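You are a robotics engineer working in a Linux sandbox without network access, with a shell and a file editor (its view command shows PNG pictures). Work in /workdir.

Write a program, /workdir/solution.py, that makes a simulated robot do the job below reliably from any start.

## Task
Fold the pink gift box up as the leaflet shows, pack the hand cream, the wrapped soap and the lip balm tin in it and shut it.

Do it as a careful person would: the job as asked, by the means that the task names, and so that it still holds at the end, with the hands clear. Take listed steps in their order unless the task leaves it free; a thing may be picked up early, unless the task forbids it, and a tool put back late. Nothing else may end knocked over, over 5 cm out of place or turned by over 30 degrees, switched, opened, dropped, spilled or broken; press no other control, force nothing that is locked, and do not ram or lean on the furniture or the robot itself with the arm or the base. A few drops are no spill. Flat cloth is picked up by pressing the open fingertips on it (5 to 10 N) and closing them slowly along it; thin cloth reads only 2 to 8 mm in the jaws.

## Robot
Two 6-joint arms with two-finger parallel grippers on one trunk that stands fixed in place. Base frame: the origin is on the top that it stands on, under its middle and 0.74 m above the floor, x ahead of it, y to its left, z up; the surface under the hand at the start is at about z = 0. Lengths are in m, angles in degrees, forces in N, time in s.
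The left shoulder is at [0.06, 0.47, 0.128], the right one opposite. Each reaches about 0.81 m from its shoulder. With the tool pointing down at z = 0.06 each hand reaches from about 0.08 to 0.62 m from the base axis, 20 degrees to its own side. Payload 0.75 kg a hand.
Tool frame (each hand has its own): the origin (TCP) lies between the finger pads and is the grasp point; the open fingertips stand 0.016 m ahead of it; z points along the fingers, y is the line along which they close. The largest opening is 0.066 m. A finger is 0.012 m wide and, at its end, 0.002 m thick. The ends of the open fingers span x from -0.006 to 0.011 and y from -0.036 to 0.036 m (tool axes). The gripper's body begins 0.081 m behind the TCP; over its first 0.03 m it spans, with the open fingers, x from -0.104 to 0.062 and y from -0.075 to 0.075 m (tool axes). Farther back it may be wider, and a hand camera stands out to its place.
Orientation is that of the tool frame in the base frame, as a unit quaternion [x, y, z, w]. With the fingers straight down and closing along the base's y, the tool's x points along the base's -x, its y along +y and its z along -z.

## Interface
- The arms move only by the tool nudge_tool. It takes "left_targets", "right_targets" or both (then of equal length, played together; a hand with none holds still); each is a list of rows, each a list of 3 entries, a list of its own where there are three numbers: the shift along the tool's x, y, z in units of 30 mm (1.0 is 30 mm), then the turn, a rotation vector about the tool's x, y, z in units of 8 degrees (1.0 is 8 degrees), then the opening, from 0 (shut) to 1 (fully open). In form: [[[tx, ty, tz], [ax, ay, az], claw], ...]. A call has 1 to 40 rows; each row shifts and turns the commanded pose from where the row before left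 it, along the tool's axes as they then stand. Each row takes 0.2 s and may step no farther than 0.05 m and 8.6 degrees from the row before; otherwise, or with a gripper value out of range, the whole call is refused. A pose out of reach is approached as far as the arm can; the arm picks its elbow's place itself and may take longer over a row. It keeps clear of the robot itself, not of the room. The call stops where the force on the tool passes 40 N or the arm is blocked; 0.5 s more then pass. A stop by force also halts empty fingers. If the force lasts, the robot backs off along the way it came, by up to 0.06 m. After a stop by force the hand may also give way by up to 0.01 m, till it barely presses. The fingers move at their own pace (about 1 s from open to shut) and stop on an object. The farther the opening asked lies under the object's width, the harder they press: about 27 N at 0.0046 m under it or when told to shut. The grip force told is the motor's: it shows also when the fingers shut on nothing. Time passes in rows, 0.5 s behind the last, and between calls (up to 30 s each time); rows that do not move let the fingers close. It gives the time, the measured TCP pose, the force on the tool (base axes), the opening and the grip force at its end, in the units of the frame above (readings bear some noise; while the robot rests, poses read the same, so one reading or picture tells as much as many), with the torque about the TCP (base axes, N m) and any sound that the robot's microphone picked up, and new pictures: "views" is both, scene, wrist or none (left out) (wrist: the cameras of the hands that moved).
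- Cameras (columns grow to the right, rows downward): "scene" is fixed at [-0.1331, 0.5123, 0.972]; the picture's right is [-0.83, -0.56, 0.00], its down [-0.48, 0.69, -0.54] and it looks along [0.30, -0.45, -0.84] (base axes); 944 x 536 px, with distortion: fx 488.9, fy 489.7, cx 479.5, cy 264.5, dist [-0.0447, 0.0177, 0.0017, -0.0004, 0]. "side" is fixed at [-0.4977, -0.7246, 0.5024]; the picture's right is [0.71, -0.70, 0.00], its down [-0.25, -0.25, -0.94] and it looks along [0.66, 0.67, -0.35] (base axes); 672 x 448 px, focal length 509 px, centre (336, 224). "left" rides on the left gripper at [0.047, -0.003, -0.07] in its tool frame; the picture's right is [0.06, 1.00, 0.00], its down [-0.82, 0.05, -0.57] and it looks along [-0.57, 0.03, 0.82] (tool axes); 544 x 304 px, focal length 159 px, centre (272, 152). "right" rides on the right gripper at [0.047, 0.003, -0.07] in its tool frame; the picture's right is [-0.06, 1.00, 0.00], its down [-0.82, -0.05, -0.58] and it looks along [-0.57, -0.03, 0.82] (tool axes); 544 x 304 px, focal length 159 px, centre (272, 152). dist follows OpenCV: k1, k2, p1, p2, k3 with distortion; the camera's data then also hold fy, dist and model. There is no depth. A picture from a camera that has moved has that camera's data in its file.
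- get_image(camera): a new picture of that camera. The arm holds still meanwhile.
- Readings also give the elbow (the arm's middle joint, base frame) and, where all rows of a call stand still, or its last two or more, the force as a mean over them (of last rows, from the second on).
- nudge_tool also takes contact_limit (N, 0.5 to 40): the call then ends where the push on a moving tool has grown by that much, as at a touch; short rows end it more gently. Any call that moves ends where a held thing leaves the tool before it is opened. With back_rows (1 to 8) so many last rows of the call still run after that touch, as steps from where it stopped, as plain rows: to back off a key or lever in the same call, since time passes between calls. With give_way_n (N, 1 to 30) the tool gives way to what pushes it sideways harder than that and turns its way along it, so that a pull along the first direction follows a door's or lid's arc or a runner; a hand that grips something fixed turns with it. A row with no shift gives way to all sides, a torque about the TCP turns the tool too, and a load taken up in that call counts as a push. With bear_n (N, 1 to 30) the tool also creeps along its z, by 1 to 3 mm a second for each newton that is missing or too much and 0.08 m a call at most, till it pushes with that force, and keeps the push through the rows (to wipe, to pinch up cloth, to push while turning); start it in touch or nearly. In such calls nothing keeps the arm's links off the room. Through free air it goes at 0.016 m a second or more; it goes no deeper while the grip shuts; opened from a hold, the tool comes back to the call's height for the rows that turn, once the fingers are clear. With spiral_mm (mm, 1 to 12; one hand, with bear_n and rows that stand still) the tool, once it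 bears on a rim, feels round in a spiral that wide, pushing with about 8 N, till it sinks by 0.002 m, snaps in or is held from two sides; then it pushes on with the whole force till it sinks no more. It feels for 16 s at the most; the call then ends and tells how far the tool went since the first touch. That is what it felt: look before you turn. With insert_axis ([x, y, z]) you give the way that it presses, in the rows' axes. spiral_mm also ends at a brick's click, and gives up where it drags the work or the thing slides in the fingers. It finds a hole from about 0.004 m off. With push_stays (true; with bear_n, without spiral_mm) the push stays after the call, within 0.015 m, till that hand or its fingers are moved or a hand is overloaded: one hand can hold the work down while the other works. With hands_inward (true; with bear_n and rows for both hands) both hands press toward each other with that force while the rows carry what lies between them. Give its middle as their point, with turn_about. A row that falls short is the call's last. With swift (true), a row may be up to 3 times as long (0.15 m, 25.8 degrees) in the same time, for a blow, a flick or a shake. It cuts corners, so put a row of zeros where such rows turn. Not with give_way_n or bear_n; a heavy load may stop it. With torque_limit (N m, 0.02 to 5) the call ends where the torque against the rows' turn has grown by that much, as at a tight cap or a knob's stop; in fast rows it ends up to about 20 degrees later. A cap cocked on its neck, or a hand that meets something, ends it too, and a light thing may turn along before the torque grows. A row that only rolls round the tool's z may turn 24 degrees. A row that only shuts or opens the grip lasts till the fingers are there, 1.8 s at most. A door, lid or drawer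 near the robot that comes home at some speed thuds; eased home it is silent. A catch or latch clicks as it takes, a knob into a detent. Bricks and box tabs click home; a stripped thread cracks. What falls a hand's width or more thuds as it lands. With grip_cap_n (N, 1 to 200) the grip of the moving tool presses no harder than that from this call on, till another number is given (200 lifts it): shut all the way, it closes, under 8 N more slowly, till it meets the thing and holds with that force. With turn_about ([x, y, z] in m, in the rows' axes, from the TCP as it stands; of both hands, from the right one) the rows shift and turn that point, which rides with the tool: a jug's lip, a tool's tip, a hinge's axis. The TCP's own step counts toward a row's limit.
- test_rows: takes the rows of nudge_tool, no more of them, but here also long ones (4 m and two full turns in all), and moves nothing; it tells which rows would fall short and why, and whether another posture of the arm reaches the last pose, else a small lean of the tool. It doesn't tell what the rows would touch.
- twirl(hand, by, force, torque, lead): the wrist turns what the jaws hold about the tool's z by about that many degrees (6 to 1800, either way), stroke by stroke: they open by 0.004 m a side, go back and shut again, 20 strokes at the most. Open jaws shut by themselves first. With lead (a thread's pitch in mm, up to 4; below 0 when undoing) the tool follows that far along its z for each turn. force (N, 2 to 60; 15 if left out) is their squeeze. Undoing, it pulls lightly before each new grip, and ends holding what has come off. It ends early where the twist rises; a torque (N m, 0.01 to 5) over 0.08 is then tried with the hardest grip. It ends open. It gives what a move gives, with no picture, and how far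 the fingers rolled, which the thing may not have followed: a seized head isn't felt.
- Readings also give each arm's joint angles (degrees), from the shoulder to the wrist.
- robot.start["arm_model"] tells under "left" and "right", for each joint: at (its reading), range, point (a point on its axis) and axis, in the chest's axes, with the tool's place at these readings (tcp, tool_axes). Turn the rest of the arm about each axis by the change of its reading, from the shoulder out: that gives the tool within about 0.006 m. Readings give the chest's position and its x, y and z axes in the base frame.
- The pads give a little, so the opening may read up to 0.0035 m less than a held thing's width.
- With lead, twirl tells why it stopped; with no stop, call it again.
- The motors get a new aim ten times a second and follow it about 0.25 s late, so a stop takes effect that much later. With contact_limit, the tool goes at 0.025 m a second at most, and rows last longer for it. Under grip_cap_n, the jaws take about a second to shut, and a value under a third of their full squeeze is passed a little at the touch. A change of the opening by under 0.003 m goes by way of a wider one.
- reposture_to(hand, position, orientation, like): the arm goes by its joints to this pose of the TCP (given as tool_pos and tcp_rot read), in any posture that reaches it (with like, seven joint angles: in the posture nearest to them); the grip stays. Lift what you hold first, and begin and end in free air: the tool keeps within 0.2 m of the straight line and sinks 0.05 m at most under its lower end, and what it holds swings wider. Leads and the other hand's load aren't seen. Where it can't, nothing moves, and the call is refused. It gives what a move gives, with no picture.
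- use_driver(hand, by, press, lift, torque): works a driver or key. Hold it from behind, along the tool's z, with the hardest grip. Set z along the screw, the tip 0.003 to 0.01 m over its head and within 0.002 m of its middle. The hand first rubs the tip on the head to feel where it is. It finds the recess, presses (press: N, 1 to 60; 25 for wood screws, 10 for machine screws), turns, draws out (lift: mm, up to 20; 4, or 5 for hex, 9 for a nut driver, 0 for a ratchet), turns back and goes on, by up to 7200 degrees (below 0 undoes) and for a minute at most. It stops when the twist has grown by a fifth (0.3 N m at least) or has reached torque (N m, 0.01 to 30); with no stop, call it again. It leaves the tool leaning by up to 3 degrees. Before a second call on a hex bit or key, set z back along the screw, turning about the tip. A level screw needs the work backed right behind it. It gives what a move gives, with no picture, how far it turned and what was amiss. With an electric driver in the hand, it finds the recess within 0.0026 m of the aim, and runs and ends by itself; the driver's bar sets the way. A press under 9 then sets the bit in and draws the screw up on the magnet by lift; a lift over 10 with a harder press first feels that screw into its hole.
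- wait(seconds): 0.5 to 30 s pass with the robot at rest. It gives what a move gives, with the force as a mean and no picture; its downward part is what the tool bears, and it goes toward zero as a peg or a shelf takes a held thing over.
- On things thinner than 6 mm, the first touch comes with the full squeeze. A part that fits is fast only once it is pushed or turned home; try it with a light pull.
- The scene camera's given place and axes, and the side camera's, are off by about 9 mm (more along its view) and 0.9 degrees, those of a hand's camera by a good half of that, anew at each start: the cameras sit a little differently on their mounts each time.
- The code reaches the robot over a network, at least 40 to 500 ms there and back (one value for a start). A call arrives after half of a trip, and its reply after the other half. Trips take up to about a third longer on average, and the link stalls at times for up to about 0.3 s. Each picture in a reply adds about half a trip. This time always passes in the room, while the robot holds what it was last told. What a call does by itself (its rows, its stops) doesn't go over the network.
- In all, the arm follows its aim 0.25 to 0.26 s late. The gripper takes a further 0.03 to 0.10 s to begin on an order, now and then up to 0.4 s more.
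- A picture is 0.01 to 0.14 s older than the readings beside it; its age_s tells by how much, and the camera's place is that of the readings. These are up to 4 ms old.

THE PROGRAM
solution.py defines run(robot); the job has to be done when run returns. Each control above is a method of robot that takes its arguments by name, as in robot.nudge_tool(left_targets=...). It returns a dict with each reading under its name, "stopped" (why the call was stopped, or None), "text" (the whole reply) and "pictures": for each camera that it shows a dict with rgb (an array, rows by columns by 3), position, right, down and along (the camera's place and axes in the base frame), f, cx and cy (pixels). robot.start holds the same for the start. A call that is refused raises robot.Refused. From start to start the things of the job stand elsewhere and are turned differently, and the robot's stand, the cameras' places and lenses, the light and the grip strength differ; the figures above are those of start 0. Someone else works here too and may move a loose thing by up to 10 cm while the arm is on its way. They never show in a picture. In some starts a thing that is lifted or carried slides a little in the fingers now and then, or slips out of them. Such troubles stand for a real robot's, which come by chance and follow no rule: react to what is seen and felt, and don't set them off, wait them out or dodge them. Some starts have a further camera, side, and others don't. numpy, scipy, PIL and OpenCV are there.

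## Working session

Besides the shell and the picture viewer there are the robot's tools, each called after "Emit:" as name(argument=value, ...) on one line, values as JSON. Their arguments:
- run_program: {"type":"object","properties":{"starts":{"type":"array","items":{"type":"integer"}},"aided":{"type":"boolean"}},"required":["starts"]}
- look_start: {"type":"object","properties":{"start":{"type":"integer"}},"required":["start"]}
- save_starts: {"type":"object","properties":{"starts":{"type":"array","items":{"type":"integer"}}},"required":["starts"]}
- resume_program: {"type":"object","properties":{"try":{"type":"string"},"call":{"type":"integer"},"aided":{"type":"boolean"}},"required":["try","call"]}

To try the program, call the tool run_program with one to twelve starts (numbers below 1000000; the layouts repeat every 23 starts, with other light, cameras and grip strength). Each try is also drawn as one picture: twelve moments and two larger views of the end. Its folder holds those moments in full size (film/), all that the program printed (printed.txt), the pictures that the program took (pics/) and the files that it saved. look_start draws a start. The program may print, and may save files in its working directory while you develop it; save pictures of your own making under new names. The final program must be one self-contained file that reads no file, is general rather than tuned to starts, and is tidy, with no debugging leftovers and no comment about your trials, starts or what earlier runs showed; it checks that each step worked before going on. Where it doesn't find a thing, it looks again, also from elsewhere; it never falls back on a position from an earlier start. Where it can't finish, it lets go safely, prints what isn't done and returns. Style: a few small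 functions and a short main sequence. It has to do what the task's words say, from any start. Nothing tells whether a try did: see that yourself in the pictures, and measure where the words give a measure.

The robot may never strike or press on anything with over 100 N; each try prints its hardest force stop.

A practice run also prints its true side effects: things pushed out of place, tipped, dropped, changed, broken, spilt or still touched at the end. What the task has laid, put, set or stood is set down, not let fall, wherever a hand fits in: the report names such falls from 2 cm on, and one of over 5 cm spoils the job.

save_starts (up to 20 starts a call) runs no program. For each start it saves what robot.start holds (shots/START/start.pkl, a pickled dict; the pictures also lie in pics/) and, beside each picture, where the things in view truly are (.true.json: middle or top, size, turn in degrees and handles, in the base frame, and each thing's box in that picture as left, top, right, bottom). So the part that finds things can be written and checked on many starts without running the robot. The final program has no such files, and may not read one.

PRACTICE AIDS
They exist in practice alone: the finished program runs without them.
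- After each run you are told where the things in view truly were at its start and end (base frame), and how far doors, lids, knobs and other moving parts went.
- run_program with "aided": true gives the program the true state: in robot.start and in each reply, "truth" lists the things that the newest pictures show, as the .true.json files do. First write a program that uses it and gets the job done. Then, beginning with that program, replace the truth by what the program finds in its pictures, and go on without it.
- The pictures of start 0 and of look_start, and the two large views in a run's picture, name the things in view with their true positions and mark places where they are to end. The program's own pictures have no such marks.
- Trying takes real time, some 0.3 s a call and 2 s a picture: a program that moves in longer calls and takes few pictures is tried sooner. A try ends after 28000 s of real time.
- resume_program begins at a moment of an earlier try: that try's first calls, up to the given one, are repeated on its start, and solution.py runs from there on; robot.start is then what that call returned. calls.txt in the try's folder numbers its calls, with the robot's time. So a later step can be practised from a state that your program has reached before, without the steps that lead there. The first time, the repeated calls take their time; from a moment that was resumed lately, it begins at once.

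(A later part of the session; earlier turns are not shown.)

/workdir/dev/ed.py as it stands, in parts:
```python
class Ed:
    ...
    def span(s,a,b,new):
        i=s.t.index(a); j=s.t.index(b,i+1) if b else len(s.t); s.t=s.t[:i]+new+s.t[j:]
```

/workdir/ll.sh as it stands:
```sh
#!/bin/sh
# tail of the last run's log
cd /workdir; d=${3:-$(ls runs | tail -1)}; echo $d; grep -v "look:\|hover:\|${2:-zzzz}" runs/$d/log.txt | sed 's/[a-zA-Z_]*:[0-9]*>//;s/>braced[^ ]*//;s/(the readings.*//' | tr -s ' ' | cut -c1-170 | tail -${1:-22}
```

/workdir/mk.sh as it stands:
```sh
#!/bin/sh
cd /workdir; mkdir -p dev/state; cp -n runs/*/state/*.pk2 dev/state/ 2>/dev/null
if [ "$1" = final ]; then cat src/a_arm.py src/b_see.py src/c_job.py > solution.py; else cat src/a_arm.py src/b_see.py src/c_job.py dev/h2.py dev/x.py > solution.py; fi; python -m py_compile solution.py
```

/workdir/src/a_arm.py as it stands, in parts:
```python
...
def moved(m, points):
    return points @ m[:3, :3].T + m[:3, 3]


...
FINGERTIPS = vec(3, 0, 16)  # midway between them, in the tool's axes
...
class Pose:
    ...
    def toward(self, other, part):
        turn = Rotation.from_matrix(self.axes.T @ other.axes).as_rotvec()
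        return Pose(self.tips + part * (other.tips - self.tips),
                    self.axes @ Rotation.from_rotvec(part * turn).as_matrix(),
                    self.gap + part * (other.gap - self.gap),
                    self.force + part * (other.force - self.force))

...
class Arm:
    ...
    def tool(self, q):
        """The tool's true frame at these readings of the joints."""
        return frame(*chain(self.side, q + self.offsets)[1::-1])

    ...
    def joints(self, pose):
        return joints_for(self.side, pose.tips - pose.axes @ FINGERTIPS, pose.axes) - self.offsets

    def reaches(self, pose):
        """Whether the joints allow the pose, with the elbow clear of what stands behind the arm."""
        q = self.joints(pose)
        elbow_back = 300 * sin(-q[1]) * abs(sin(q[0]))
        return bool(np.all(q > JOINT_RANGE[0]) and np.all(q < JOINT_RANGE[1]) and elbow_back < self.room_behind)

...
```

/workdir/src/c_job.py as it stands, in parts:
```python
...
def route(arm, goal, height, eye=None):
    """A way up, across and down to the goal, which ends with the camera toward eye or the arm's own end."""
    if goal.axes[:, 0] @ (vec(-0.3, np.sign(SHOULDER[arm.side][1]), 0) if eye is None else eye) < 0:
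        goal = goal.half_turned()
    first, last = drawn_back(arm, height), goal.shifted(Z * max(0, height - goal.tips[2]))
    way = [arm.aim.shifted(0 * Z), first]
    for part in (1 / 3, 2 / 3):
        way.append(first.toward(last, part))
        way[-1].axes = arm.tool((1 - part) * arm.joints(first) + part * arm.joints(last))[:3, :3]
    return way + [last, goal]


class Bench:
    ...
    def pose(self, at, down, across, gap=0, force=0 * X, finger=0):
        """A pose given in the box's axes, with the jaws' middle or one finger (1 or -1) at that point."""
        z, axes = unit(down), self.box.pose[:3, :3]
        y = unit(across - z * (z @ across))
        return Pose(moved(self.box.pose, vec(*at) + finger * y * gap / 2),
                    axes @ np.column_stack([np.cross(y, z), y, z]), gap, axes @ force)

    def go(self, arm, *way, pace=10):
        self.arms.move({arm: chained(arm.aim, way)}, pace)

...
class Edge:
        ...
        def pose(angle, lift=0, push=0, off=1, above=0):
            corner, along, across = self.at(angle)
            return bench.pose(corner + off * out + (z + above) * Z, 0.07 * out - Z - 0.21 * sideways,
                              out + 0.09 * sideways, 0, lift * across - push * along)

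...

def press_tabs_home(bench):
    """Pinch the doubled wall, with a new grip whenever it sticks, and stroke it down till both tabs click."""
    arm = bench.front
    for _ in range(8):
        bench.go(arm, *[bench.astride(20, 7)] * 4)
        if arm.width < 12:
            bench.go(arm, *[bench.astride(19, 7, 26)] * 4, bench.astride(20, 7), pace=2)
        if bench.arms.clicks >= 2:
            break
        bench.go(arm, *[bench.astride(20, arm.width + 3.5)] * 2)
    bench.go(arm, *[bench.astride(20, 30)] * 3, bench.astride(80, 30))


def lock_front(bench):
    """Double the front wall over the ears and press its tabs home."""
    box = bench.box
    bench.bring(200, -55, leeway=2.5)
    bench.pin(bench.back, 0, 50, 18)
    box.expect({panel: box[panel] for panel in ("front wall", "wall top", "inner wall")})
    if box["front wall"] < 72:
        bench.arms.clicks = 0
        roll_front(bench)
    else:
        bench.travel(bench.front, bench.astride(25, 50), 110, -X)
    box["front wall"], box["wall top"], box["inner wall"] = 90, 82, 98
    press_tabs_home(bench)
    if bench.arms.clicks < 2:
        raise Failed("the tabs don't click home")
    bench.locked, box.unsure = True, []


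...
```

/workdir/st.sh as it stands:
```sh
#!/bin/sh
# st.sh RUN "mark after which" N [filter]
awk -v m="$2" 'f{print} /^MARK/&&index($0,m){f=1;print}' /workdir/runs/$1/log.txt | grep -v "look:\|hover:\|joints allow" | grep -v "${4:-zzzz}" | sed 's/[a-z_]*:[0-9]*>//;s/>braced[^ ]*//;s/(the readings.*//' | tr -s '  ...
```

```bash
cd /workdir && cat src/b_see.py; ls runs | tail -16
```

```text
# ---------------------------------------------------------------- seeing

def ramp(value, low, high):
    return np.clip((value - low) / (high - low), 0, 1)


def sample(image, pixels):
    return map_coordinates(image, [pixels[..., 1], pixels[..., 0]], order=1, output=float)


def camera_pose(picture):
    return frame(np.column_stack([picture[k] for k in ("right", "down", "along")]), 1000 * vec(*picture["position"]))


class View:
    """A picture sorted by colours, with its camera's pose and how far that pose may be off."""

    def __init__(self, picture):
        self.given = self.pose = camera_pose(picture)
        self.slack, self.pivot = vec(12, 12, 20, 1.2, 1.2, 1.2), 0 * X
        self.focal = vec(picture["f"], picture.get("fy", picture["f"]))
        self.middle, self.lens = vec(picture["cx"], picture["cy"]) - 0.5, picture.get("dist", np.zeros(5))
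        rgb = cv2.GaussianBlur(np.float32(picture["rgb"]), (0, 0), 0.7) + 4
        red, blue = np.log(rgb[..., 0] / rgb[..., 1]), np.log(rgb[..., 2] / rgb[..., 1])
        self.light, self.free = rgb.max(2), np.ones(rgb.shape[:2], np.float32)
        lit = self.light / np.percentile(self.light, 85)
        wood = (lit > 0.5) & (red + blue < 0.1) & (red - blue > 0.25)
        if wood.sum() > 3000:
            red -= np.clip(np.median(red[wood]) - 0.19, -0.1, 0.1)
            blue -= np.clip(np.median(blue[wood]) + 0.29, -0.1, 0.1)
        self.colours = {"pink": ramp(red + blue, 0, 0.3) * ramp(red - blue, 0.04, 0.12) * ramp(lit, 0.25, 0.35),
                        "green": ramp(-red, 0.05, 0.25) * (lit > 0.1),
                        "purple": ramp(blue, 0.04, 0.24) * ramp(blue - red, -0.04, 0.04) * (lit > 0.15),
                        "gold": ramp(-blue, 0.36, 0.52) * (red > -0.08) * (lit > 0.12),
                        "grey": np.float32(abs(red - blue) < 0.22)}
        self.unhidden = np.float32((lit > 0.55) | ((lit > 0.25) & (red - blue > 0.35)))
        self.unshaded = np.float32(lit > 0.2)

    def place(self, pose, pivot, shift, turn):
        """Set the pose, which may be off by this shift and by this turn about the pivot."""
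        self.pose, self.pivot, self.slack = pose, moved(np.linalg.inv(pose), pivot), np.repeat(vec(shift, turn), 3)

    def project(self, points, shift=np.zeros(6)):
        """The pixels of points, and how many pixels a mm spans there."""
        p = moved(np.linalg.inv(self.pose @ small_move(shift, self.pivot)), points)
        depth = np.maximum(p[..., 2], 5)
        x, y = np.clip(p[..., 0] / depth, -20, 20), np.clip(p[..., 1] / depth, -20, 20)
        k1, k2, p1, p2, k3 = self.lens
        r2 = np.minimum(x * x + y * y, 3)
        swell = 1 + r2 * (k1 + r2 * (k2 + r2 * k3)) + 2 * (p1 * y + p2 * x)
        return np.stack([x * swell + p2 * r2, y * swell + p1 * r2], -1) * self.focal + self.middle, self.focal[0] / depth

    def unproject(self, pixel, height):
        """The point at this height that a pixel shows, roughly."""
        ray = self.pose[:3, :3] @ vec(*(pixel - self.middle) / self.focal, 1)
        return self.pose[:3, 3] + ray * (height - self.pose[2, 3]) / min(ray[2], -0.01)


class Shape:
    """A thing of one colour. Its state begins with x, y and its turn; faces() gives its outlines."""

    @property
    def pose(self):
        return frame(rot(Z, self.state[2]), (*self.state[:2], 0))

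    def draw(self, view, state, scale=1.0):
        mask = np.zeros((np.array(view.light.shape) * scale).round().astype(int), np.uint8)
        for face in self.faces(state):
            cv2.fillPoly(mask, [np.int32(8 * ((view.project(face)[0] + 0.5) * scale - 0.5))], 1, shift=3)
        return mask

    def evidence(self, view):
        """For each pixel 1 where it has the thing's colour, -1 where it hasn't and 0 where an arm may hide it."""
        colour = view.colours[self.colour]
        return colour - (1 - colour) * view.unhidden

    def score(self, views, state):
        return sum(float(self.evidence(view)[self.draw(view, state) > 0].sum()) for view in views)

    def search(self, view, turns, reach):
        """States at which the thing's silhouette fits best, one for each turn, within reach of where it was."""
        middle, per_mm = view.project(vec(*self.state[:2], self.height / 2))
        scale = min(1.0, 1 / (per_mm * self.grain))
        evidence = cv2.resize(self.evidence(view), None, fx=scale, fy=scale, interpolation=cv2.INTER_AREA)
        pad, found = int(reach * per_mm * scale) + 1, []
        evidence = np.pad(np.float32(evidence), pad + 1)
        for turn in turns:
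            state = self.state.copy()
            state[2] += turn
            mask = self.draw(view, state, scale)
            x, y, w, h = cv2.boundingRect(mask)
            if w:
                fits = cv2.matchTemplate(evidence[y + 1:y + h + 2 * pad + 1, x + 1:x + w + 2 * pad + 1],
                                         np.float32(mask[y:y + h, x:x + w]), cv2.TM_CCORR)
                shift = (vec(*cv2.minMaxLoc(fits)[3]) - pad) / scale
                state[:2] += (view.unproject(middle + shift, self.height / 2) - view.unproject(middle, self.height / 2))[:2]
            found.append(state)
        return sorted(found, key=lambda state: -self.score([view], state))

    def edges(self, view, state, radius):
        """Which points of the silhouette have an edge of the colour near them, where, and its direction."""
        outlines = [view.project(face) for face in self.faces(state, view.pose[:3, 3])]
        normals = []
        for pixels, _ in outlines:
            along = np.roll(pixels, -1, 0) - np.roll(pixels, 1, 0)
            out = along[:, ::-1] * vec(1, -1) / (np.linalg.norm(along, axis=1, keepdims=True) + 1e-9)
            normals.append(out * np.sign(np.sum(pixels[:, 0] * along[:, 1])))
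        pixels, per_mm, normals = *map(np.concatenate, zip(*outlines)), np.concatenate(normals)
        beyond = normals * (2 + 3 * per_mm[:, None])
        shown = np.all((pixels > 0) & (pixels < view.light.shape[::-1]), 1)
        index = np.flatnonzero(shown & (sample(self.draw(view, state), pixels + beyond) == 0))
        steps, colour, out = np.linspace(-radius, radius, 61), view.colours[self.colour], normals[index, None]
        lines = pixels[index, None] + out * steps[:, None]
        fall = sample(colour, lines - out) - sample(colour, lines + out)
        fall *= (sample(self.evidence(view), lines + beyond[index, None]) < -0.5) * (1 - 0.3 * (steps / radius)**2)
        good = fall.max(1) > 0.3
        return index[good], lines[good, fall.argmax(1)[good]], normals[index[good]], per_mm[index[good]]

    def fit(self, views, slack, radii=(20, 14, 9, 6, 4, 3, 3)):
        """Adjust the state and the views' poses till the silhouette lies on the edges, sought within radii (mm).

        Tells how many points of it then do so.
        """
        size, given = len(self.state), [view.pose for view in views]
        spread = np.concatenate([slack, *(view.slack for view in views)])
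        change, first, agree = np.zeros(len(spread)), self.state, 0
        for radius in radii:
            misses, slopes = [], []
            for i, view in enumerate(views):
                per_mm = view.focal[0] / np.linalg.norm(view.pose[:3, 3] - vec(*self.state[:2], 0))
                index, pixels, normals, per_mm = self.edges(view, self.state, 1 + radius * per_mm)

                def miss(step):
                    points = np.concatenate(self.faces(self.state + step[:size], view.pose[:3, 3], self.state))[index]
                    seen = view.project(points, step[size + 6 * i:][:6])[0]
                    return np.sum((seen - pixels) * normals, 1) / np.hypot(0.3, 0.5 * per_mm)

                misses.append(miss(0 * change))
                slopes.append(np.zeros((len(index), len(spread))))
                for k in [*np.flatnonzero(slack), *range(size + 6 * i, size + 6 * i + 6)]:
                    slopes[-1][:, k] = (miss(0.01 * np.eye(len(spread))[k]) - misses[-1]) * spread[k] / 0.01
            misses, slopes, step = np.concatenate(misses), np.concatenate(slopes), 0 * change
            for width in (2 * radius, radius, radius / 2, radius / 2):
                weighted = slopes.T / (1 + ((misses + slopes @ step) / width)**2)**2 / 4
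                step = -np.linalg.solve(weighted @ slopes + np.eye(len(step)), weighted @ misses + change)
            change = change + step
            self.state, agree = first + (change * spread)[:size], int(np.sum(abs(misses + slopes @ step) < 2))
            for view, pose, shift in zip(views, given, (change * spread)[size:].reshape(-1, 6)):
                view.pose = pose @ small_move(shift, view.pivot)
        return agree


def outline(*corners):
    """Points at most 4 mm apart round a polygon."""
    corners = np.c_[np.array(corners, float), np.zeros(len(corners))]
    return np.concatenate([np.linspace(a, b, int(np.linalg.norm(b - a) / 4) + 1, endpoint=False)
                           for a, b in zip(corners, np.roll(corners, -1, 0))])


def mirrored(*half):
    return outline(*half, *((-x, y) for x, y in half[::-1]))


def blank():
    """The flat box, its y toward the lid. Each panel: parent, a point on its crease, the way from there, outline."""
    panels = {
        "floor": (None, 0 * Y, Y, mirrored((81.5, -88.2), (81.5, 85))),
        "front wall": ("floor", -88.2 * Y, -Y, mirrored((83, -139.1), (83, -88.2))),
        "wall top": ("front wall", -139.1 * Y, -Y, mirrored((81, -146), (81, -139.1))),
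        "inner wall": ("wall top", -146 * Y, -Y,
                       mirrored((29, -196.5), (30, -200), (61, -200), (62, -196.5), (76.5, -196.5), (80, -146))),
        "back wall": ("floor", 85 * Y, Y, mirrored((82, 85), (82, 135.9))),
        "lid": ("back wall", 135.9 * Y, Y, mirrored((77, 135.9), (77, 299))),
        "flap": ("lid", 299 * Y, Y, mirrored((72, 299), (60.5, 342)))}
    for name, sign in (("left", -1), ("right", 1)):
        for panel, (parent, crease, out, corners) in {
            "side": ("floor", 81.5 * X, X, [(81.5, -85), (132.7, -85), (132.7, 82), (81.5, 82)]),
            "front ear": (name + " side", -84.8 * Y, -Y,
                          [(85, -85), (85, -145.5), (121, -145.5), (131.3, -126), (131.3, -85)]),
            "back ear": (name + " side", 81.6 * Y, Y, [(85, 82), (85, 139.5), (121, 139.5), (131.3, 120.5), (131.3, 82)]),
            "wing": ("lid", 77 * X, X, [(77, 142), (88, 146), (98, 154), (110, 171), (120, 188.5), (120, 276), (77, 293)]),
        }.items():
            flip = vec(sign, 1, 1)
            panels[f"{name} {panel}"] = (parent, flip * crease, flip * out, flip * outline(*corners))
    return panels


PANELS = blank()
BOARD = 9  # the height of the grey board that the gifts lie on


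class Box(Shape):
    """The gift box. Its state goes on with the angle of each panel's crease."""

    colour, height, grain = "pink", 3, 5

    def __init__(self, x, y):
        self.state, self.unsure = np.r_[x, y, np.zeros(1 + len(PANELS))], []

    @staticmethod
    def slot(panel):
        return 3 + list(PANELS).index(panel)

    def __getitem__(self, panel):
        return self.state[self.slot(panel)]

    def __setitem__(self, panel, angle):
        self.state[self.slot(panel)] = angle

    def expect(self, angles):
        """Note the angles to which some panels are about to be folded, for the next look to check."""
        for panel, angle in angles.items():
            self[panel] = angle
            self.unsure.append(panel)

    @staticmethod
    @functools.lru_cache(maxsize=64)
    def frames(*state):
        frames = {None: frame(rot(Z, state[2]), (*state[:2], 1.5))}
        for (name, (parent, crease, out, _)), angle in zip(PANELS.items(), state[3:]):
            turn = rot((out[1], -out[0], 0), angle)
            frames[name] = frames[parent] @ frame(turn, crease - turn @ crease)
        return frames

    def faces(self, state, eye=None, like=None):
        """Both faces of each panel or, given an eye, the one turned to it in the state like this."""
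        frames, faces = self.frames(*state), []
        for name, (*_, points) in PANELS.items():
            if eye is None:
                faces += [moved(frames[name], points + rise * Z) for rise in (-1.5, 1.5)]
            else:
                m = self.frames(*(state if like is None else like))[name]
                faces.append(moved(frames[name], points + 1.5 * np.sign(m[:3, 2] @ (eye - m[:3, 3])) * Z))
        return faces

    def scan(self, views, state):
        """The state with each unsure crease at the angle that fits best, or as it was if the views tell nothing."""
        for slot in map(self.slot, self.unsure):
            trials = np.tile(state, (26, 1))
            trials[1:, slot] = range(0, 125, 5)
            state = max(trials, key=lambda trial: self.score(views, trial) - 1.5 * abs(trial[slot] - self.state[slot]))
        return state

    def track(self, views):
        """Whether the views, the first of them from the scene camera, show the box. Its state follows them."""
        stayed = self.scan(views, self.state)
        elsewhere = self.search(views[0], range(-40, 41, 4), 130)[0]
        self.state = max(self.scan(views, stayed), self.scan(views, elsewhere), key=lambda state: self.score(views, state))
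        slack = [6 * (panel in self.unsure or "ear" in panel and self[panel] < 0) + 2 * (panel == "back wall" and self[panel] > 0)
                 for panel in PANELS]
        if self.fit(views, vec(20, 20, 8, *slack), (14, 9, 6, 4, 3, 3)) < 30:
            return False
        self.unsure = []
        return True


def filled(colour):
    """A map of a colour with each larger patch made convex, which takes in its label."""
    patches = cv2.morphologyEx(np.uint8(colour > 0.5), cv2.MORPH_CLOSE, np.ones((7, 7)))
    solid = 0 * patches
    for border in cv2.findContours(patches, cv2.RETR_EXTERNAL, cv2.CHAIN_APPROX_NONE)[0]:
        if len(border) > 40:
            cv2.fillConvexPoly(solid, cv2.convexHull(border), 1)
    return np.maximum(colour * cv2.dilate(solid, np.ones((5, 5))), cv2.erode(solid, np.ones((3, 3))))


class Gift(Shape):
    """A gift that lies flat, its x along its length. Its state goes on with the height of its underside."""

    height, grain = 19.5, 2

    def __init__(self, colour, length, width):
        self.colour, self.width, self.round, self.state = colour, width, length == width, np.zeros(4)
        self.rim = mirrored((length / 2, -width / 2), (length / 2, width / 2))
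        if self.round:
            self.rim = outline(*(width / 2 * vec(cos(angle), sin(angle)) for angle in range(0, 360, 8)))

    def faces(self, state, eye=None, like=None):
        return [self.rim @ rot(Z, -state[2]) + state[[0, 1, 3]] + rise * Z for rise in np.linspace(0, self.height, 6)]

    def evidence(self, view):
        colour = view.colours[self.colour]
        return colour - (1 - colour) * view.unshaded

    def find(self, view):
        """Whether the view shows the gift. Its state then tells where it is."""
        view.colours[self.colour] = filled(view.colours[self.colour]) * view.free
        _, _, stats, middles = cv2.connectedComponentsWithStats(np.uint8(view.colours[self.colour] > 0.5))
        for patch in 1 + np.argsort(-stats[1:, cv2.CC_STAT_AREA])[:3]:
            self.state = vec(*view.unproject(middles[patch], self.height)[:2], 90, 5)
            if np.linalg.norm(self.state[:2] - view.pose[:2, 3]) > 350:
                continue
            self.state = self.search(view, [0] if self.round else range(-90, 90, 10), 30)[0]
            around = view.project(moved(self.pose, self.rim + [8 * unit(point) + BOARD * Z for point in self.rim]))[0]
            on_board = sample(view.colours["grey"], around).sum() > 0.45 * sample(view.free, around).sum()
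            self.state[3] = BOARD if on_board else 1.5
            agree = self.fit([view], vec(20, 20, 0 if self.round else 10, 0), (8, 5, 3, 3))
            if agree > 25 and self.score([view], self.state) > 0.4 * np.sum(self.draw(view, self.state) * view.free):
                return True
        return False

    def is_in(self, box, view):
        """Whether the view shows the gift's colour between the walls of the box."""
        grid = np.mgrid[-70:71:2, -70:71:2, 22:23].reshape(3, -1).T
        return np.sum(sample(view.colours[self.colour], view.project(moved(box.pose, grid))[0]) > 0.5) > 25


def fingertip_corners(fingers):
    """The pixels of the two corners of each open fingertip, from a fourfold enlarged mask."""
    corners, middle = [], fingers.shape[1] // 2
    for sign, half in ((-1, fingers[:, middle - 1::-1]), (1, fingers[:, middle:])):
        _, labels, stats, _ = cv2.connectedComponentsWithStats(half[200:760, :560].copy())
        if len(stats) < 2:
            raise Failed("a hand's camera doesn't show its fingers")
        v, u = np.nonzero(labels == 1 + stats[1:, cv2.CC_STAT_AREA].argmax())
        upper = np.argmin(u + v)
        lower = np.argmin(np.where(v < v[upper] + 110, u - 0.1 * v, np.inf))
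        corners += [vec(middle + sign * u[k], 200 + v[k]) / 4 - 0.5 for k in (upper, lower)]
    return np.array(corners)


class HandCamera:
    """A hand's camera, with its given and its true place on the hand."""

    def __init__(self, arm, picture):
        self.arm, self.free = arm, 1
        self.given = self.mount = np.linalg.inv(frame(arm.axes, arm.tcp)) @ camera_pose(picture)

    def joints(self, view):
        tool = view.given @ np.linalg.inv(self.given)
        return joints_for(self.arm.side, tool[:3, 3], tool[:3, :3])

    def find_mount(self, views):
        """The true place follows from where the open fingertips appear."""
        light = np.percentile([view.light for view in views], 70, 0)
        limit = 0.52 * np.median(light[60:160, 250:295])
        fingers = np.uint8(cv2.resize(light, None, fx=4, fy=4, interpolation=cv2.INTER_CUBIC) < limit)
        seen = fingertip_corners(cv2.morphologyEx(fingers, cv2.MORPH_OPEN, np.ones((9, 9))))
        corners = moved(views[0].pose @ np.linalg.inv(self.given),
                        FINGERTIPS + [(x, y * self.arm.width / 2, 0) for y in (-1, 1) for x in (5, -5)])
        fit = least_squares(lambda six: np.r_[2 * (views[0].project(corners, six)[0] - seen).ravel(),
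                                              six / vec(8, 8, 8, 1, 1, 1)], np.zeros(6), loss="soft_l1")
        if fit.cost > 25:
            raise Failed(f"the {self.arm.side} fingertips can't be made out")
        self.mount, self.free = self.given @ small_move(fit.x), cv2.erode(np.float32(light > limit), np.ones((3, 3)))

    def place(self, view, shift=1.2, turn=0.35):
        tool = self.arm.tool(self.joints(view))
        view.place(tool @ self.mount, moved(tool, FINGERTIPS), shift, turn)
        for image in (view.free, view.unhidden, view.unshaded, *view.colours.values()):
            image *= self.free
        return view


def calibrate(box, shots, radii):
    """Adjust the joints' offsets, the cameras' tilts and the flat box's place till the views of shots agree."""
    sightings = []
    for i, (camera, views) in enumerate(shots.items()):
        good = [(i, camera.arm, camera.joints(view), np.linalg.inv(box.pose) @ view.pose @ np.linalg.inv(camera.mount))
                for view in views if box.fit([camera.place(view, 15, 3)], 0 * box.state, radii) > 80]
        if len(good) < 4:
            raise Failed(f"the {camera.arm.side} hand's camera doesn't see the box")
        sightings += good

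    def misses(x):
        offsets, tilts = x[3:15].reshape(2, 6), x[15:].reshape(2, 3)
        box.state[:3], rows = x[:3], [offsets.ravel() / np.tile(OFFSET_SPREAD, 2), tilts.ravel() / 0.5]
        for i, arm, q, tool in sightings:
            model = frame(*chain(arm.side, q + offsets[i])[1::-1]) @ small_move(np.r_[0 * X, tilts[i]], FINGERTIPS)
            off = np.linalg.inv(model) @ box.pose @ tool
            rows += [(moved(off, FINGERTIPS) - FINGERTIPS) / 1.3, np.degrees(cv2.Rodrigues(off[:3, :3])[0][:, 0]) / 0.35]
        return np.concatenate(rows)

    x = least_squares(misses, np.r_[box.state[:3], np.zeros(18)], loss="soft_l1", f_scale=2).x
    box.state[:3] = x[:3]
    for camera, offsets, tilt in zip(shots, x[3:15].reshape(2, 6), x[15:].reshape(2, 3)):
        camera.arm.recalibrate(offsets)
        camera.mount = small_move(np.r_[0 * X, tilt], FINGERTIPS) @ camera.mount
068_start17
068_start2
068_start6
069_start23
069_start26
069_start27
069_start30
069_start31
069_start32
069_start34
069_start39
069_start41
069_start42
069_start44
069_start45
070_start31
```

```bash
cd /workdir && head -12 runs/069_start23/log.txt | cut -c1-220; cat dev/ed.py; cat dry2.py
```

```text
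  . 1 anchor:221   
  . 2 anchor:221   
  . 3 take_bearings:840>find_blank:826 scene  
!! Trying to find the box: the left hand can't reach [240. 284. 255.] with joints [-46. -18.  10.  -0.  98. -16.]
  . 4 back_off:815   F[-182 -382  293] e[-0.4 -0.  -0.8] w66.0 f[1 0 0] 
  . 5 back_off:816   F[-182 -382  293] e[-0.3 -0.  -0.9] w66.0 f[0 0 0] 
  . 6 back_off:817>anchor:221   
  . 7 back_off:815   B[-101  484  189] e[ 0.7 -0.4 -1.4] w66.1 f[ 1 -1  0] 
  . 8 back_off:816   B[-101  484  189] e[ 0.7 -0.4 -1.6] w66.1 f[1 0 0] 
  . 9 back_off:817>anchor:221   
  . 10 take_bearings:840>find_blank:826 scene  
!! Trying to find the box: the left hand can't reach [240. 284. 255.] with joints [-46. -18.  10.  -0.  98. -16.]
class Ed:
    def __init__(s,f): s.f=f; s.t=open(f).read()
    def __enter__(s): return s
    def __exit__(s,*a):
        if not a[0]: open(s.f,'w').write(s.t)
    def sub(s,a,b):
        assert a in s.t,a
        s.t=s.t.replace(a,b)
    def span(s,a,b,new):
        i=s.t.index(a); j=s.t.index(b,i+1) if b else len(s.t); s.t=s.t[:i]+new+s.t[j:]
# dry run of solution.py on an ideal robot: dry.py START | dry.py TAG
import sys,pickle,json,runpy,os,copy,numpy as np,shutil
from scipy.spatial.transform import Rotation as Ro
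a=sys.argv[1]; SEEN=set()
from scipy.spatial import cKDTree
import inspect
def boxp(*r): return np.stack(np.meshgrid(*[np.linspace(a,b,int((b-a)/14)+2) for a,b in r]),-1).reshape(-1,3)
BODY=np.vstack([boxp((-40,25),(-75,75),(-111,-81)),boxp((-104,0),(-23,23),(-135,-85)),boxp((25,62),(-13,13),(-100,-62)),boxp((-30,30),(-30,30),(-225,-111))])
def hand(p,Q,c):
    f=[(x*(5+d*0.33)+2.5,sg*(c*33+t*(2+d*0.42)),16-d) for d in (0,15,30,45,60) for x in (-1,1) for sg in (-1,1) for t in (0,1)]
    return p*1000+Q.apply(np.vstack([BODY,f]))
def clear(H):
    P=np.vstack(H); pole=np.hypot(P[:,0]+0.36*np.maximum(P[:,2]-45,0),P[:,1])-np.where(P[:,2]<28,47,np.where(P[:,2]<75,32,20))
    return dict(hands=cKDTree(H[0]).query(H[1])[0].min(),pole=pole.min(),leaflet=np.where((abs(P[:,1]+10)<275)&(P[:,2]<270),(330+0.73*P[:,2]-P[:,0])*0.8,99).min(),table=min(h[:len(BODY),2].min() for h in H))
class R:
    class Refused(Exception): pass
    def __init__(s): s.start=st; s.r=dict(st); s.r['text']=''; s.r['stopped']=None; s.n=0
    def out(s):
        s.n+=1
        for t in s.r['truth']:
            if 'now' in t: t['now']=20
        return dict(s.r)
    def put(s,c,yaw):
        for t in s.r['truth']:
            if t['name'].endswith('inside'): t['top']=list(c/1000); t['yaw']=yaw
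    def get_image(s,**k): return s.out()
    def wait(s,**k): return s.out()
    def reposture_to(s,hand,position,orientation): s.r[hand+'_tool_pos']=position; s.r[hand+'_tcp_rot']=orientation; return s.out()
    def nudge_tool(s,**k):
        S={h:[np.array(s.r[h+'_tool_pos']),Ro.from_quat(s.r[h+'_tcp_rot']),s.r[h+'_grip_width']/0.066] for h in ('left','right')}; low={}
        for i in range(max(len(k.get(h+'_targets',[])) for h in S)):
            for h,(p,Q,c) in S.items():
                if h+'_targets' in k: d,w,c=k[h+'_targets'][i]; S[h]=[p+Q.apply(d)*0.03,Q*Ro.from_rotvec(np.radians(w)*8),c]
            H=[hand(*v) for v in S.values()]
            for n,v in clear(H).items():
                if n=='hands' and v<low.get(n,999): pt=H[1][cKDTree(H[0]).query(H[1])[0].argmin()]; info=[Q.inv().apply(pt-p*1000).round() for p,Q,c in S.values()]
                low[n]=min(low.get(n,999),v)
        for h,(p,Q,c) in S.items(): s.r[h+'_tool_pos']=list(p); s.r[h+'_tcp_rot']=list(Q.as_quat()); s.r[h+'_grip_width']=c*0.066
        bad={n:round(v) for n,v in low.items() if (n=='pole' and v<25 if CMD else v<(20 if n=='hands' else 5))}
        where='>'.join(f'{f.function}:{f.lineno}' for f in inspect.stack()[::-1] if 'c_job' in f.filename and f.function not in('f','play','move','go','run','attempt'))
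        if bad and where not in SEEN: SEEN.add(where); print('NEAR',bad,where,*(info if 'hands' in bad else []))
        s.r['time']+=0.5+0.2*max(len(k.get(h+'_targets',[])) for h in ('left','right')); return s.out()

import cv2
st=pickle.load(open(f'shots/{a}/start.pkl','rb')); T={t['name']:t for t in json.load(open(f'shots/{a}/pics/000_scene.true.json'))['things']}; st['truth']=[]
for c in ('left','right','side'):
    if os.path.exists(f'shots/{a}/pics/000_{c}.true.json'): T.update({t['name']:t for t in json.load(open(f'shots/{a}/pics/000_{c}.true.json'))['things']})
G={}
for f in ('a_arm','b_see','c_job'): exec(compile(open(f'/workdir/src/{f}.py').read(),f'/workdir/src/{f}.py','exec'),G)
CMD='cmd' in sys.argv; G['STIFFNESS']*=1 if CMD else 1000; G['Arm'].settle=lambda s:0; B=[]; I=G['Bench'].__init__; G['Bench'].__init__=lambda s,r:(I(s,r),B.append(s))[0]
pose=lambda t:[t['centre'][0]*1000,t['centre'][1]*1000,t['yaw']]
fing={h:np.median([cv2.imread(f).max(2) for f in __import__('glob').glob(f'runs/062_start5/pics/*{h}.png')],0)<48 for h in ('left','right')}
GIFTS=dict(zip(('hand cream','wrapped soap','lip balm tin'),[x[2] for x in G['STEPS'] if x[0].startswith('pack')])); GS={k:np.r_[pose(T[k]),9] if k in T else np.r_[pose(T['gift goods board']),9] for k in GIFTS}; HELD=[]
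_n=R.nudge_tool
def nudge(s,**k):
    o=_n(s,**k); h=B[0].front.side; Q=Ro.from_quat(o[h+'_tcp_rot']); p=np.array(o[h+'_tool_pos'])*1000+Q.apply([3,0,16])
    if h+'_targets' in k:
        if k[h+'_targets'][-1][2]>0.1: HELD.clear()
        elif not HELD: HELD.extend(n for n in GS if np.linalg.norm(p-GS[n][[0,1,3]])<15)
    for n in HELD: x=Q.apply([1,0,0]); GS[n]=np.r_[p[:2],np.degrees(np.arctan2(x[1],x[0])),3]; o[h+'_grip_width']=s.r[h+'_grip_width']=GIFTS[n].width/1000
    return o
R.nudge_tool=nudge
def get_image(s,camera):
    p=dict(st['pictures'][camera]); b=B[0]
    if camera!='scene':
        fr=lambda r:G['frame'](Ro.from_quat(r[camera+'_tcp_rot']).as_matrix(),np.array(r[camera+'_tool_pos'])*1000)
        m=fr(s.r)@np.linalg.inv(fr(st))@G['camera_pose'](p); p.update(right=m[:3,0],down=m[:3,1],along=m[:3,2],position=m[:3,3]/1000)
    v=G['View'](p); box=G['Box'](0,0); box.state[:3]=pose(T['pink gift box'])
    if b.scene_pose is not None: box=b.box
    im=np.zeros_like(p['rgb']); im[:]=(160,125,85); im[cv2.morphologyEx(box.draw(v,box.state),cv2.MORPH_CLOSE,np.ones((3,3)))>0]=(185,125,130)
    for k,g in GIFTS.items():
        im[g.draw(v,GS[k])>0]={'green':(60,100,70),'purple':(110,90,140),'gold':(150,115,40)}[g.colour]
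    if camera!='scene': im[fing[camera]]=35
    p['rgb']=im; return {'pictures':{camera:p},'text':'taken'}
R.get_image=get_image; r=R(); r.r['text']='click'
if len(sys.argv)>2: G['Bench'].look=lambda s,*a,**k:s.box.unsure.clear() or 0
A=G['attempt']
def attempt(b,name,step,*x):
    if CMD and b.scene_pose is not None: b.arms.left.offsets=np.r_[3.5,0,0,0,0,0]; b.arms.right.offsets=np.r_[-3.5,0,0,0,0,0]
    try: step(b,*x)
    except G['Failed'] as e:
        import traceback; print('FAILED',name,e,'>'.join(f'{f.name}:{f.lineno}' for f in traceback.extract_tb(e.__traceback__) if 'c_job' in f.filename)); b.back_off()
    return True
G['attempt']=attempt
try: G['run'](r); print('dry ok',r.n,'calls',round(r.r['time']),'s')
except Exception:
    import traceback; print(''.join(traceback.format_exc().splitlines(True)[-12:]).replace('~','').replace('^','')); sys.exit(1)
```

```bash
cd /workdir && ./ll.sh 50 zzzz 070_start31; for s in 26 27 30 32; do W=150 ./st.sh 069_start$s "turn in the front ears" 30 | grep "press_tabs\|roll_front"; echo; done
```

```text
070_start31
 look 112 2 err [ 3.5 -2. 0.3] RS 94/89
 . 113 pin:766>hold:725>travel:711 B[ 0 50 26] e[-0.7 -2.6 -0.6] w0.2 f[-1 0 0] LBE=90 LS=89
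 . 114 pin:766>hold:726 B[ 0 50 6] e[ 0.2 -3. 2.8] w0.2 f[-1 -5 20] 
 look 116 1 err [ 4.2 -2.3 0.3] RS 94/89
 . 117 roll_front:1000>raise_front:982>pry:884>travel:711 F[ 0 -206 21] e[-1.5 1.7 -0.3] w0.1 f[-1 1 2] 
 . 118 roll_front:1000>raise_front:982>pry:885 F[ 0 -205 1] e[-0.9 -0.4 1.3] w0.1 f[ 0 -3 13] 
 . 119 roll_front:1000>raise_front:982>pry:887 F[ 0 -197 2] e[-1. -0.9 0.2] w0.1 f[ 2 -16 4] B[ 1 51 6] e[ 0.3 -2.8 2.9] w0.2 f[ 1 6 16] 
 . 120 roll_front:1000>raise_front:982>pry:888 F[ 0 -167 79] e[-0.7 3.8 -1.5] w0.1 f[ 1 -7 0] B[ 1 51 6] e[ 0.3 -3.1 3. ] w0.2 f[ 1 5 14] FW=32 IW=12 WT=18
 . 121 roll_front:1000>raise_front:982>pry:889 F[ 0 -195 65] e[-2.2 1. 1. ] w0.1 f[-1 3 1] B[ 1 51 6] e[ 0.1 -1.8 2.7] w0.2 f[ 1 -6 22] FW=9 IW=-0 WT=4
 . 122 roll_front:1000>raise_front:983 F[ 0 -209 4] e[-1.7 2.2 1. ] w0.1 f[0 0 0] 
 . 123 roll_front:1000>raise_front:986 F[ 0 -92 92] e[-2.2 0.5 0.7] w0.1 f[ 1 -3 1] FW=76 IW=17 WT=16 box[203, -51, 1, 179, 0]
 . 124 roll_front:1001 F[ 0 -69 52] e[-0. 0.4 -0.9] w55.1 f[-1 0 3] FW=89 IW=26 WT=58
 . 125 roll_front:1002 F[ 0 -83 13] e[-1.5 5.7 4.8] w23.0 f[0 3 4] IW=63 WT=97
MARK turn in the front ears call 125 t 336.2 real 80
 . 126 EXTRA:1317 F[ 0 -85 9] e[-1.4 6.8 9.2] w20.9 f[-1 5 15] IW=71 WT=91
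 . 127 EXTRA:1319 F[ 0 -85 9] e[-0.9 6.6 4.8] w26.3 f[-2 8 5] IW=69 WT=92
 . 128 EXTRA:1317 F[ 0 -85 9] e[-0.8 7. 4.7] w20.2 f[-1 2 8] IW=79 WT=86
 . 129 EXTRA:1319 F[ 0 -85 9] e[-0.6 5.7 3.3] w24.4 f[-1 6 6] 
 . 130 EXTRA:1317 F[ 0 -85 9] e[-0.6 5.5 3.2] w17.4 f[0 1 8] IW=91 WT=78
 . 131 EXTRA:1319 F[ 0 -85 9] e[-0.2 4.3 1.8] w22.4 f[-1 6 4] IW=88 WT=80
 . 132 EXTRA:1317 F[ 0 -85 9] e[-0.2 1.1 1.2] w8.7 f[-1 0 5] IW=110 WT=71
 . 133 EXTRA:1320 F[ 0 -85 9] e[ 0.2 1.3 -2.3] w8.7 f[-1 0 -7] IW=100 WT=80
 > 133 heard: click, click
 . 120 roll_front:1000>raise_front:982>pry:884>travel:711 F[ 0 -206 21] e[ 1.3 -0.4 1.3] w0.0 f[0 1 0] 
 . 121 roll_front:1000>raise_front:982>pry:885 F[ 0 -205 1] e[ 0.9 -1. -0.3] w0.0 f[ 0 -1 18] 
 . 122 roll_front:1000>raise_front:982>pry:887 F[ 0 -197 1] e[2.3 0.9 0.4] w0.0 f[ 3 -17 5] B[ 0 51 6] e[-0.4 -1.5 2.5] w0.0 f[ 0 8 13] 
 . 123 roll_front:1000>raise_front:982>pry:888 F[ 0 -167 78] e[ 3.2 2.9 -2.3] w0.0 f[ 0 -8 1] B[ 0 51 6] e[-0.6 -2. 2.5] w0.0 f[ 0 4 13] FW=33 IW=12 W
 . 124 roll_front:1000>raise_front:982>pry:889 F[ 0 -195 63] e[ 1.6 1.2 -0.1] w0.0 f[-2 3 -1] B[ 0 51 6] e[-0.3 -1. 2. ] w0.0 f[ 0 -7 20] FW=10 IW=-0 
 . 125 roll_front:1000>raise_front:983 F[ 0 -209 4] e[ 0.9 2.2 -0.3] w0.0 f[1 0 2] 
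 . 126 roll_front:1000>raise_front:986 F[ 0 -92 92] e[ 1.4 2.1 -0. ] w0.0 f[ 0 -3 2] FW=76 IW=13 WT=20 box[208, -51, 1, 180, 0]
 . 127 roll_front:1001 F[ 0 -69 52] e[3.4 1.8 1.7] w55.3 f[-1 0 5] FW=90 IW=19 WT=57
 . 128 roll_front:1002 F[ 0 -83 13] e[1.9 6.3 4.1] w21.8 f[0 7 3] FW=89 IW=67 WT=94
 . 129 press_tabs_home:1009 F[ 0 -85 20] e[1.9 2.6 0. ] w8.4 f[-2 2 -1] IW=111 WT=69
 . 130 press_tabs_home:1011 F[ 0 -85 20] e[2.3 2.4 1.3] w8.5 f[-2 2 -6] IW=107 WT=73
 . 131 press_tabs_home:1014 F[ 0 -85 20] e[3. 1.6 1.8] w12.4 f[ 0 -1 -2] 
 . 132 press_tabs_home:1009 F[ 0 -85 20] e[3. 2.4 2.8] w8.3 f[0 2 0] 
 . 133 press_tabs_home:1011 F[ 0 -85 20] e[3.5 2.3 2. ] w8.4 f[-2 3 -1] IW=100 WT=80
 . 134 press_tabs_home:1015 F[ 0 -85 80] e[ 3.9 0.2 -2.2] w30.4 f[ 0 -2 -1] 

 . 120 roll_front:1000>raise_front:982>pry:884>travel:711 F[ 0 -206 21] e[-5.1 0.4 0.6] w0.0 f[0 1 2] 
 . 121 roll_front:1000>raise_front:982>pry:885 F[ 0 -205 1] e[-2.1 -2.7 0.7] w0.0 f[ 0 -3 11] 
 . 122 roll_front:1000>raise_front:982>pry:887 F[ 0 -197 2] e[-0.8 0.6 0.2] w0.0 f[ 2 -17 5] B[-1 49 6] e[ 1.5 -0.1 2.8] w0.0 f[ 2 8 14] 
 . 123 roll_front:1000>raise_front:982>pry:888 F[ 0 -167 78] e[ 1.5 5.2 -1.1] w0.0 f[ 0 -4 0] B[-1 49 6] e[ 1.3 -0.6 2.6] w0.0 f[ 0 2 13] FW=5
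 . 124 roll_front:1000>raise_front:982>pry:889 F[ 0 -195 64] e[-1.1 0. 0.8] w0.0 f[-1 3 -1] B[-1 49 6] e[1.2 1.3 2.4] w0.0 f[-1 -7 18] box[202, -52, 1
 . 125 roll_front:1000>raise_front:983 F[ 0 -209 4] e[-0. 0.8 1.6] w0.0 f[-1 0 2] 
 . 126 roll_front:1000>raise_front:986 F[ 0 -92 92] e[-1.8 -0.7 1.1] w0.0 f[ 1 -4 1] FW=68 IW=15 WT=28 box[202, -54, 1, 179, 0]
 . 127 roll_front:1001 F[ 0 -69 52] e[-1.2 1.2 3.6] w55.6 f[-1 2 6] FW=90 IW=20 WT=54
 . 128 roll_front:1002 F[ 0 -83 13] e[-0. 6.9 7.8] w22.1 f[0 9 3] FW=89 IW=64 WT=96
 . 129 press_tabs_home:1009 F[ 0 -85 20] e[0.1 7.5 3.2] w17.0 f[-2 7 -4] IW=83 LFE=90 RFE=90 WT=83
 . 130 press_tabs_home:1014 F[ 0 -85 20] e[0.2 7.5 3.5] w20.8 f[ 0 1 -1] WT=82
 . 131 press_tabs_home:1009 F[ 0 -85 20] e[0.3 7.2 3.5] w15.5 f[ 1 -2 5] IW=90 WT=78
 . 132 press_tabs_home:1014 F[ 0 -85 20] e[0.3 7.3 3.7] w19.5 f[ 1 1 -2] IW=86
 . 133 press_tabs_home:1009 F[ 0 -85 20] e[0.1 7. 3.7] w14.6 f[ 1 -4 0] IW=93 WT=76
 . 134 press_tabs_home:1014 F[ 0 -85 20] e[0.2 7.2 3.7] w19.1 f[0 2 0] IW=90
 . 135 press_tabs_home:1009 F[ 0 -85 20] e[0.2 6.9 3.8] w14.1 f[ 1 -3 1] IW=95
 . 136 press_tabs_home:1014 F[ 0 -85 20] e[-0. 7.6 3.2] w15.7 f[-1 -1 2] IW=90 WT=78
 . 137 press_tabs_home:1009 F[ 0 -85 20] e[0.1 6.9 3.3] w13.5 f[ 1 -3 0] IW=99 WT=73
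 . 138 press_tabs_home:1014 F[ 0 -85 20] e[0.4 7.4 3.4] w17.8 f[-1 2 0] IW=94
 . 139 press_tabs_home:1009 F[ 0 -85 20] e[0.6 5. 3.6] w8.4 f[ 2 -6 7] FW=90 IW=111 WT=69
 . 140 press_tabs_home:1011 F[ 0 -85 20] e[1.3 4.3 4.9] w8.7 f[ 0 4 -3] IW=103 WT=78 box[202, -54, 3, 179, 1]
 . 141 press_tabs_home:1014 F[ 0 -85 20] e[1.3 3.9 5.1] w12.6 f[ 0 -2 0] box[202, -54, 1, 179, 0]
 . 142 press_tabs_home:1009 F[ 0 -85 20] e[1.4 4.2 5.1] w8.4 f[-1 0 1] 
 . 143 press_tabs_home:1011 F[ 0 -85 20] e[1.5 4.4 7.5] w8.5 f[ 0 3 -9] IW=100 WT=80 box[202, -54, 3, 179, 1]
 . 144 press_tabs_home:1015 F[ 0 -85 80] e[1.3 1. 2.7] w29.8 f[ 0 1 -2] box[202, -54, 1, 180, 0]

 . 120 roll_front:1000>raise_front:982>pry:884>travel:711 F[ 0 -206 21] e[-0.4 0.2 2.2] w0.0 f[0 1 0] 
 . 121 roll_front:1000>raise_front:982>pry:885 F[ 0 -205 1] e[-0.4 -1.4 1.6] w0.0 f[ 3 -2 20] 
 . 122 roll_front:1000>raise_front:982>pry:887 F[ 0 -197 3] e[0.2 1.2 0.1] w0.0 f[ 0 -11 1] B[ 0 50 6] e[-0.3 -0.1 2.5] w0.0 f[-1 7 11] 
 . 123 roll_front:1000>raise_front:982>pry:888 F[ 0 -167 79] e[1.9 5.6 0.2] w0.0 f[ 0 -4 0] B[ 0 50 6] e[-0.1 -0.7 2.6] w0.0 f[ 0 1 12] FW=5
 . 124 roll_front:1000>raise_front:982>pry:889 F[ 0 -195 65] e[-0.8 -0.4 0.6] w0.0 f[-1 3 0] B[ 0 50 6] e[-0.1 0.6 2.4] w0.0 f[ 1 -5 20] 
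 . 125 roll_front:1000>raise_front:983 F[ 0 -209 4] e[-1.4 1.4 2.3] w0.0 f[0 0 2] 
 . 126 roll_front:1000>raise_front:986 F[ 0 -92 92] e[-0.9 0. 1.9] w0.0 f[ 1 -4 1] FW=69 IW=19 WT=25
 . 127 roll_front:1001 F[ 0 -69 52] e[0.8 0. 1.5] w55.8 f[-1 1 4] FW=89 IW=24 WT=56
 . 128 roll_front:1002 F[ 0 -83 13] e[-1.6 6.5 7.7] w22.4 f[0 7 3] IW=63 LFE=90 RS=90 WT=97
 . 129 press_tabs_home:1009 F[ 0 -85 20] e[-1.7 5.8 2.5] w16.4 f[-2 6 -4] IW=88 WT=80
 . 130 press_tabs_home:1014 F[ 0 -85 20] e[-0.9 5.7 5.2] w21.0 f[-2 6 -2] IW=85 WT=78
 . 131 press_tabs_home:1009 F[ 0 -85 20] e[-0.9 4.8 5.6] w14.1 f[-1 3 0] IW=94 WT=76
 . 132 press_tabs_home:1014 F[ 0 -85 20] e[-0.6 5.3 6.1] w18.6 f[-2 5 -1] IW=91
 . 133 press_tabs_home:1009 F[ 0 -85 20] e[-0.8 4.6 6.4] w13.9 f[0 2 0] IW=96
 . 134 press_tabs_home:1014 F[ 0 -85 20] e[-0.4 4.3 6.8] w18.6 f[-1 4 -1] IW=93
 . 135 press_tabs_home:1009 F[ 0 -85 20] e[-0.4 4.3 7. ] w13.2 f[-1 3 0] IW=98 WT=74 box[198, -53, 1, 178, 0]
 . 136 press_tabs_home:1014 F[ 0 -85 20] e[-0.6 4.4 7. ] w17.6 f[-2 6 0] IW=94
 . 137 press_tabs_home:1009 F[ 0 -85 20] e[-0.7 3.4 7.3] w11.2 f[0 1 0] IW=105 WT=70
 . 138 press_tabs_home:1011 F[ 0 -85 20] e[0. 2.5 5.7] w9.1 f[ 0 2 -1] IW=110
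 . 139 press_tabs_home:1014 F[ 0 -85 20] e[0.1 1.5 6.2] w12.9 f[ 1 -1 -1] IW=108
 . 140 press_tabs_home:1009 F[ 0 -85 20] e[-0. 2.1 7. ] w8.6 f[0 0 0] IW=110
 . 141 press_tabs_home:1011 F[ 0 -85 20] e[1.4 2.3 5. ] w8.8 f[ 0 2 -2] IW=100 WT=80 box[198, -52, 3, 178, 1]
 . 142 press_tabs_home:1015 F[ 0 -85 80] e[ 0.6 -0.6 1.5] w30.5 f[ 0 1 -1] box[197, -52, 1, 178, 0]

 . 113 roll_front:1000>raise_front:982>pry:884>travel:711 F[ 0 -206 21] e[-0.8 -2.1 1.4] w0.0 f[0 0 0] 
 . 114 roll_front:1000>raise_front:982>pry:885 F[ 0 -205 1] e[-0.3 -3. 0.7] w0.0 f[ 1 -3 14] 
 . 115 roll_front:1000>raise_front:982>pry:887 F[ 0 -197 2] e[ 1.6 -1.2 0.1] w0.0 f[ 2 -17 5] B[ 0 51 6] e[ 1. -1.6 2.2] w0.0 f[ 1 8 12] 
 . 116 roll_front:1000>raise_front:982>pry:888 F[ 0 -167 78] e[ 1.2 2. -1.6] w0.0 f[ 0 -7 2] B[ 0 51 6] e[ 0.9 -1.4 2. ] w0.0 f[ 1 4 13] FW=34 IW=12 W
 . 117 roll_front:1000>raise_front:982>pry:889 F[ 0 -195 64] e[-0.7 -2.4 0.2] w0.0 f[-1 3 0] B[ 0 51 6] e[ 0.9 -0.5 1.7] w0.0 f[ 2 -6 21] FW=10 IW=-0 
 . 118 roll_front:1000>raise_front:983 F[ 0 -209 4] e[-0.5 -0.6 2.6] w0.0 f[1 0 2] 
 . 119 roll_front:1000>raise_front:986 F[ 0 -92 92] e[ 0.5 -2.1 1. ] w0.0 f[ 1 -4 2] FW=76 IW=19 WT=13
 . 120 roll_front:1001 F[ 0 -69 52] e[ 2.6 -1.3 1.2] w55.2 f[0 2 4] FW=90 IW=28 WT=50
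 . 121 roll_front:1002 F[ 0 -83 13] e[0.8 4.3 5.4] w22.3 f[-1 6 4] FW=89 IW=64 LFE=90 RS=90 WT=96
 . 122 press_tabs_home:1009 F[ 0 -85 20] e[0.6 2.9 1.5] w14.5 f[-2 3 -4] IW=96 WT=75
 . 123 press_tabs_home:1014 F[ 0 -85 20] e[1.5 2.9 2. ] w18.3 f[-2 6 -2] IW=93
 . 124 press_tabs_home:1009 F[ 0 -85 20] e[1.5 2.3 2.3] w13.6 f[-2 3 0] IW=99 WT=73
 . 125 press_tabs_home:1014 F[ 0 -85 20] e[1.8 2.5 2.6] w17.7 f[-2 6 -3] IW=96
 . 126 press_tabs_home:1009 F[ 0 -85 20] e[1.6 0.9 2.8] w9.6 f[ 0 -1 1] IW=109 WT=69
 . 127 press_tabs_home:1011 F[ 0 -85 20] e[ 3.6 0.2 -2.1] w8.9 f[ 0 5 -8] IW=100 WT=80
 . 128 press_tabs_home:1015 F[ 0 -85 80] e[ 2.7 -2. -0.1] w30.2 f[ 0 0 -3] 
```

```bash
cd /workdir && cat > /tmp/e.py <<'EOF'
from dev.ed import Ed
with Ed('src/c_job.py') as e:
    e.sub('''        way.append(first.toward(last, part))
        way[-1].axes = arm.tool((1 - part) * arm.joints(first) + part * arm.joints(last))[:3, :3]
''','''        pose, swung = first.toward(last, part), arm.tool((1 - part) * arm.joints(first) + part * arm.joints(last))
        pose.axes = swung[:3, :3]
        if not arm.reaches(pose):
            pose.tips[:2] = moved(swung, FINGERTIPS)[:2]
        way.append(pose)
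''')
    e.span('def press_tabs_home','def lock_front','''def press_tabs_home(bench):
    """Pinch the doubled wall at its foot, with a new grip whenever it sticks, and stroke it down till both tabs click."""
    arm, astride = bench.front, bench.astride
    for _ in range(20):
        loose = astride(7 if arm.width > 12 else 16, arm.width + 3.5)
        bench.go(arm, loose, loose, *[astride(16, 7)] * 4)
        if arm.width < 12:
            bench.go(arm, *[astride(15, 7, 26)] * 4, astride(15, 7), pace=2)
        if bench.arms.clicks >= 2:
            break
    gap = max(30, arm.width + 10)
    bench.go(arm, *[astride(16, gap)] * 3, astride(80, gap))


''')
EOF
PYTHONPATH=. python /tmp/e.py; cat > dev/x.py <<'EOF'
LAST=0
def EXTRA(b):
    b.box["front wall"], b.box["wall top"], b.box["inner wall"] = 90, 82, 98
    press_tabs_home(b)
EOF
./mk.sh
```

```text
(no output)
```

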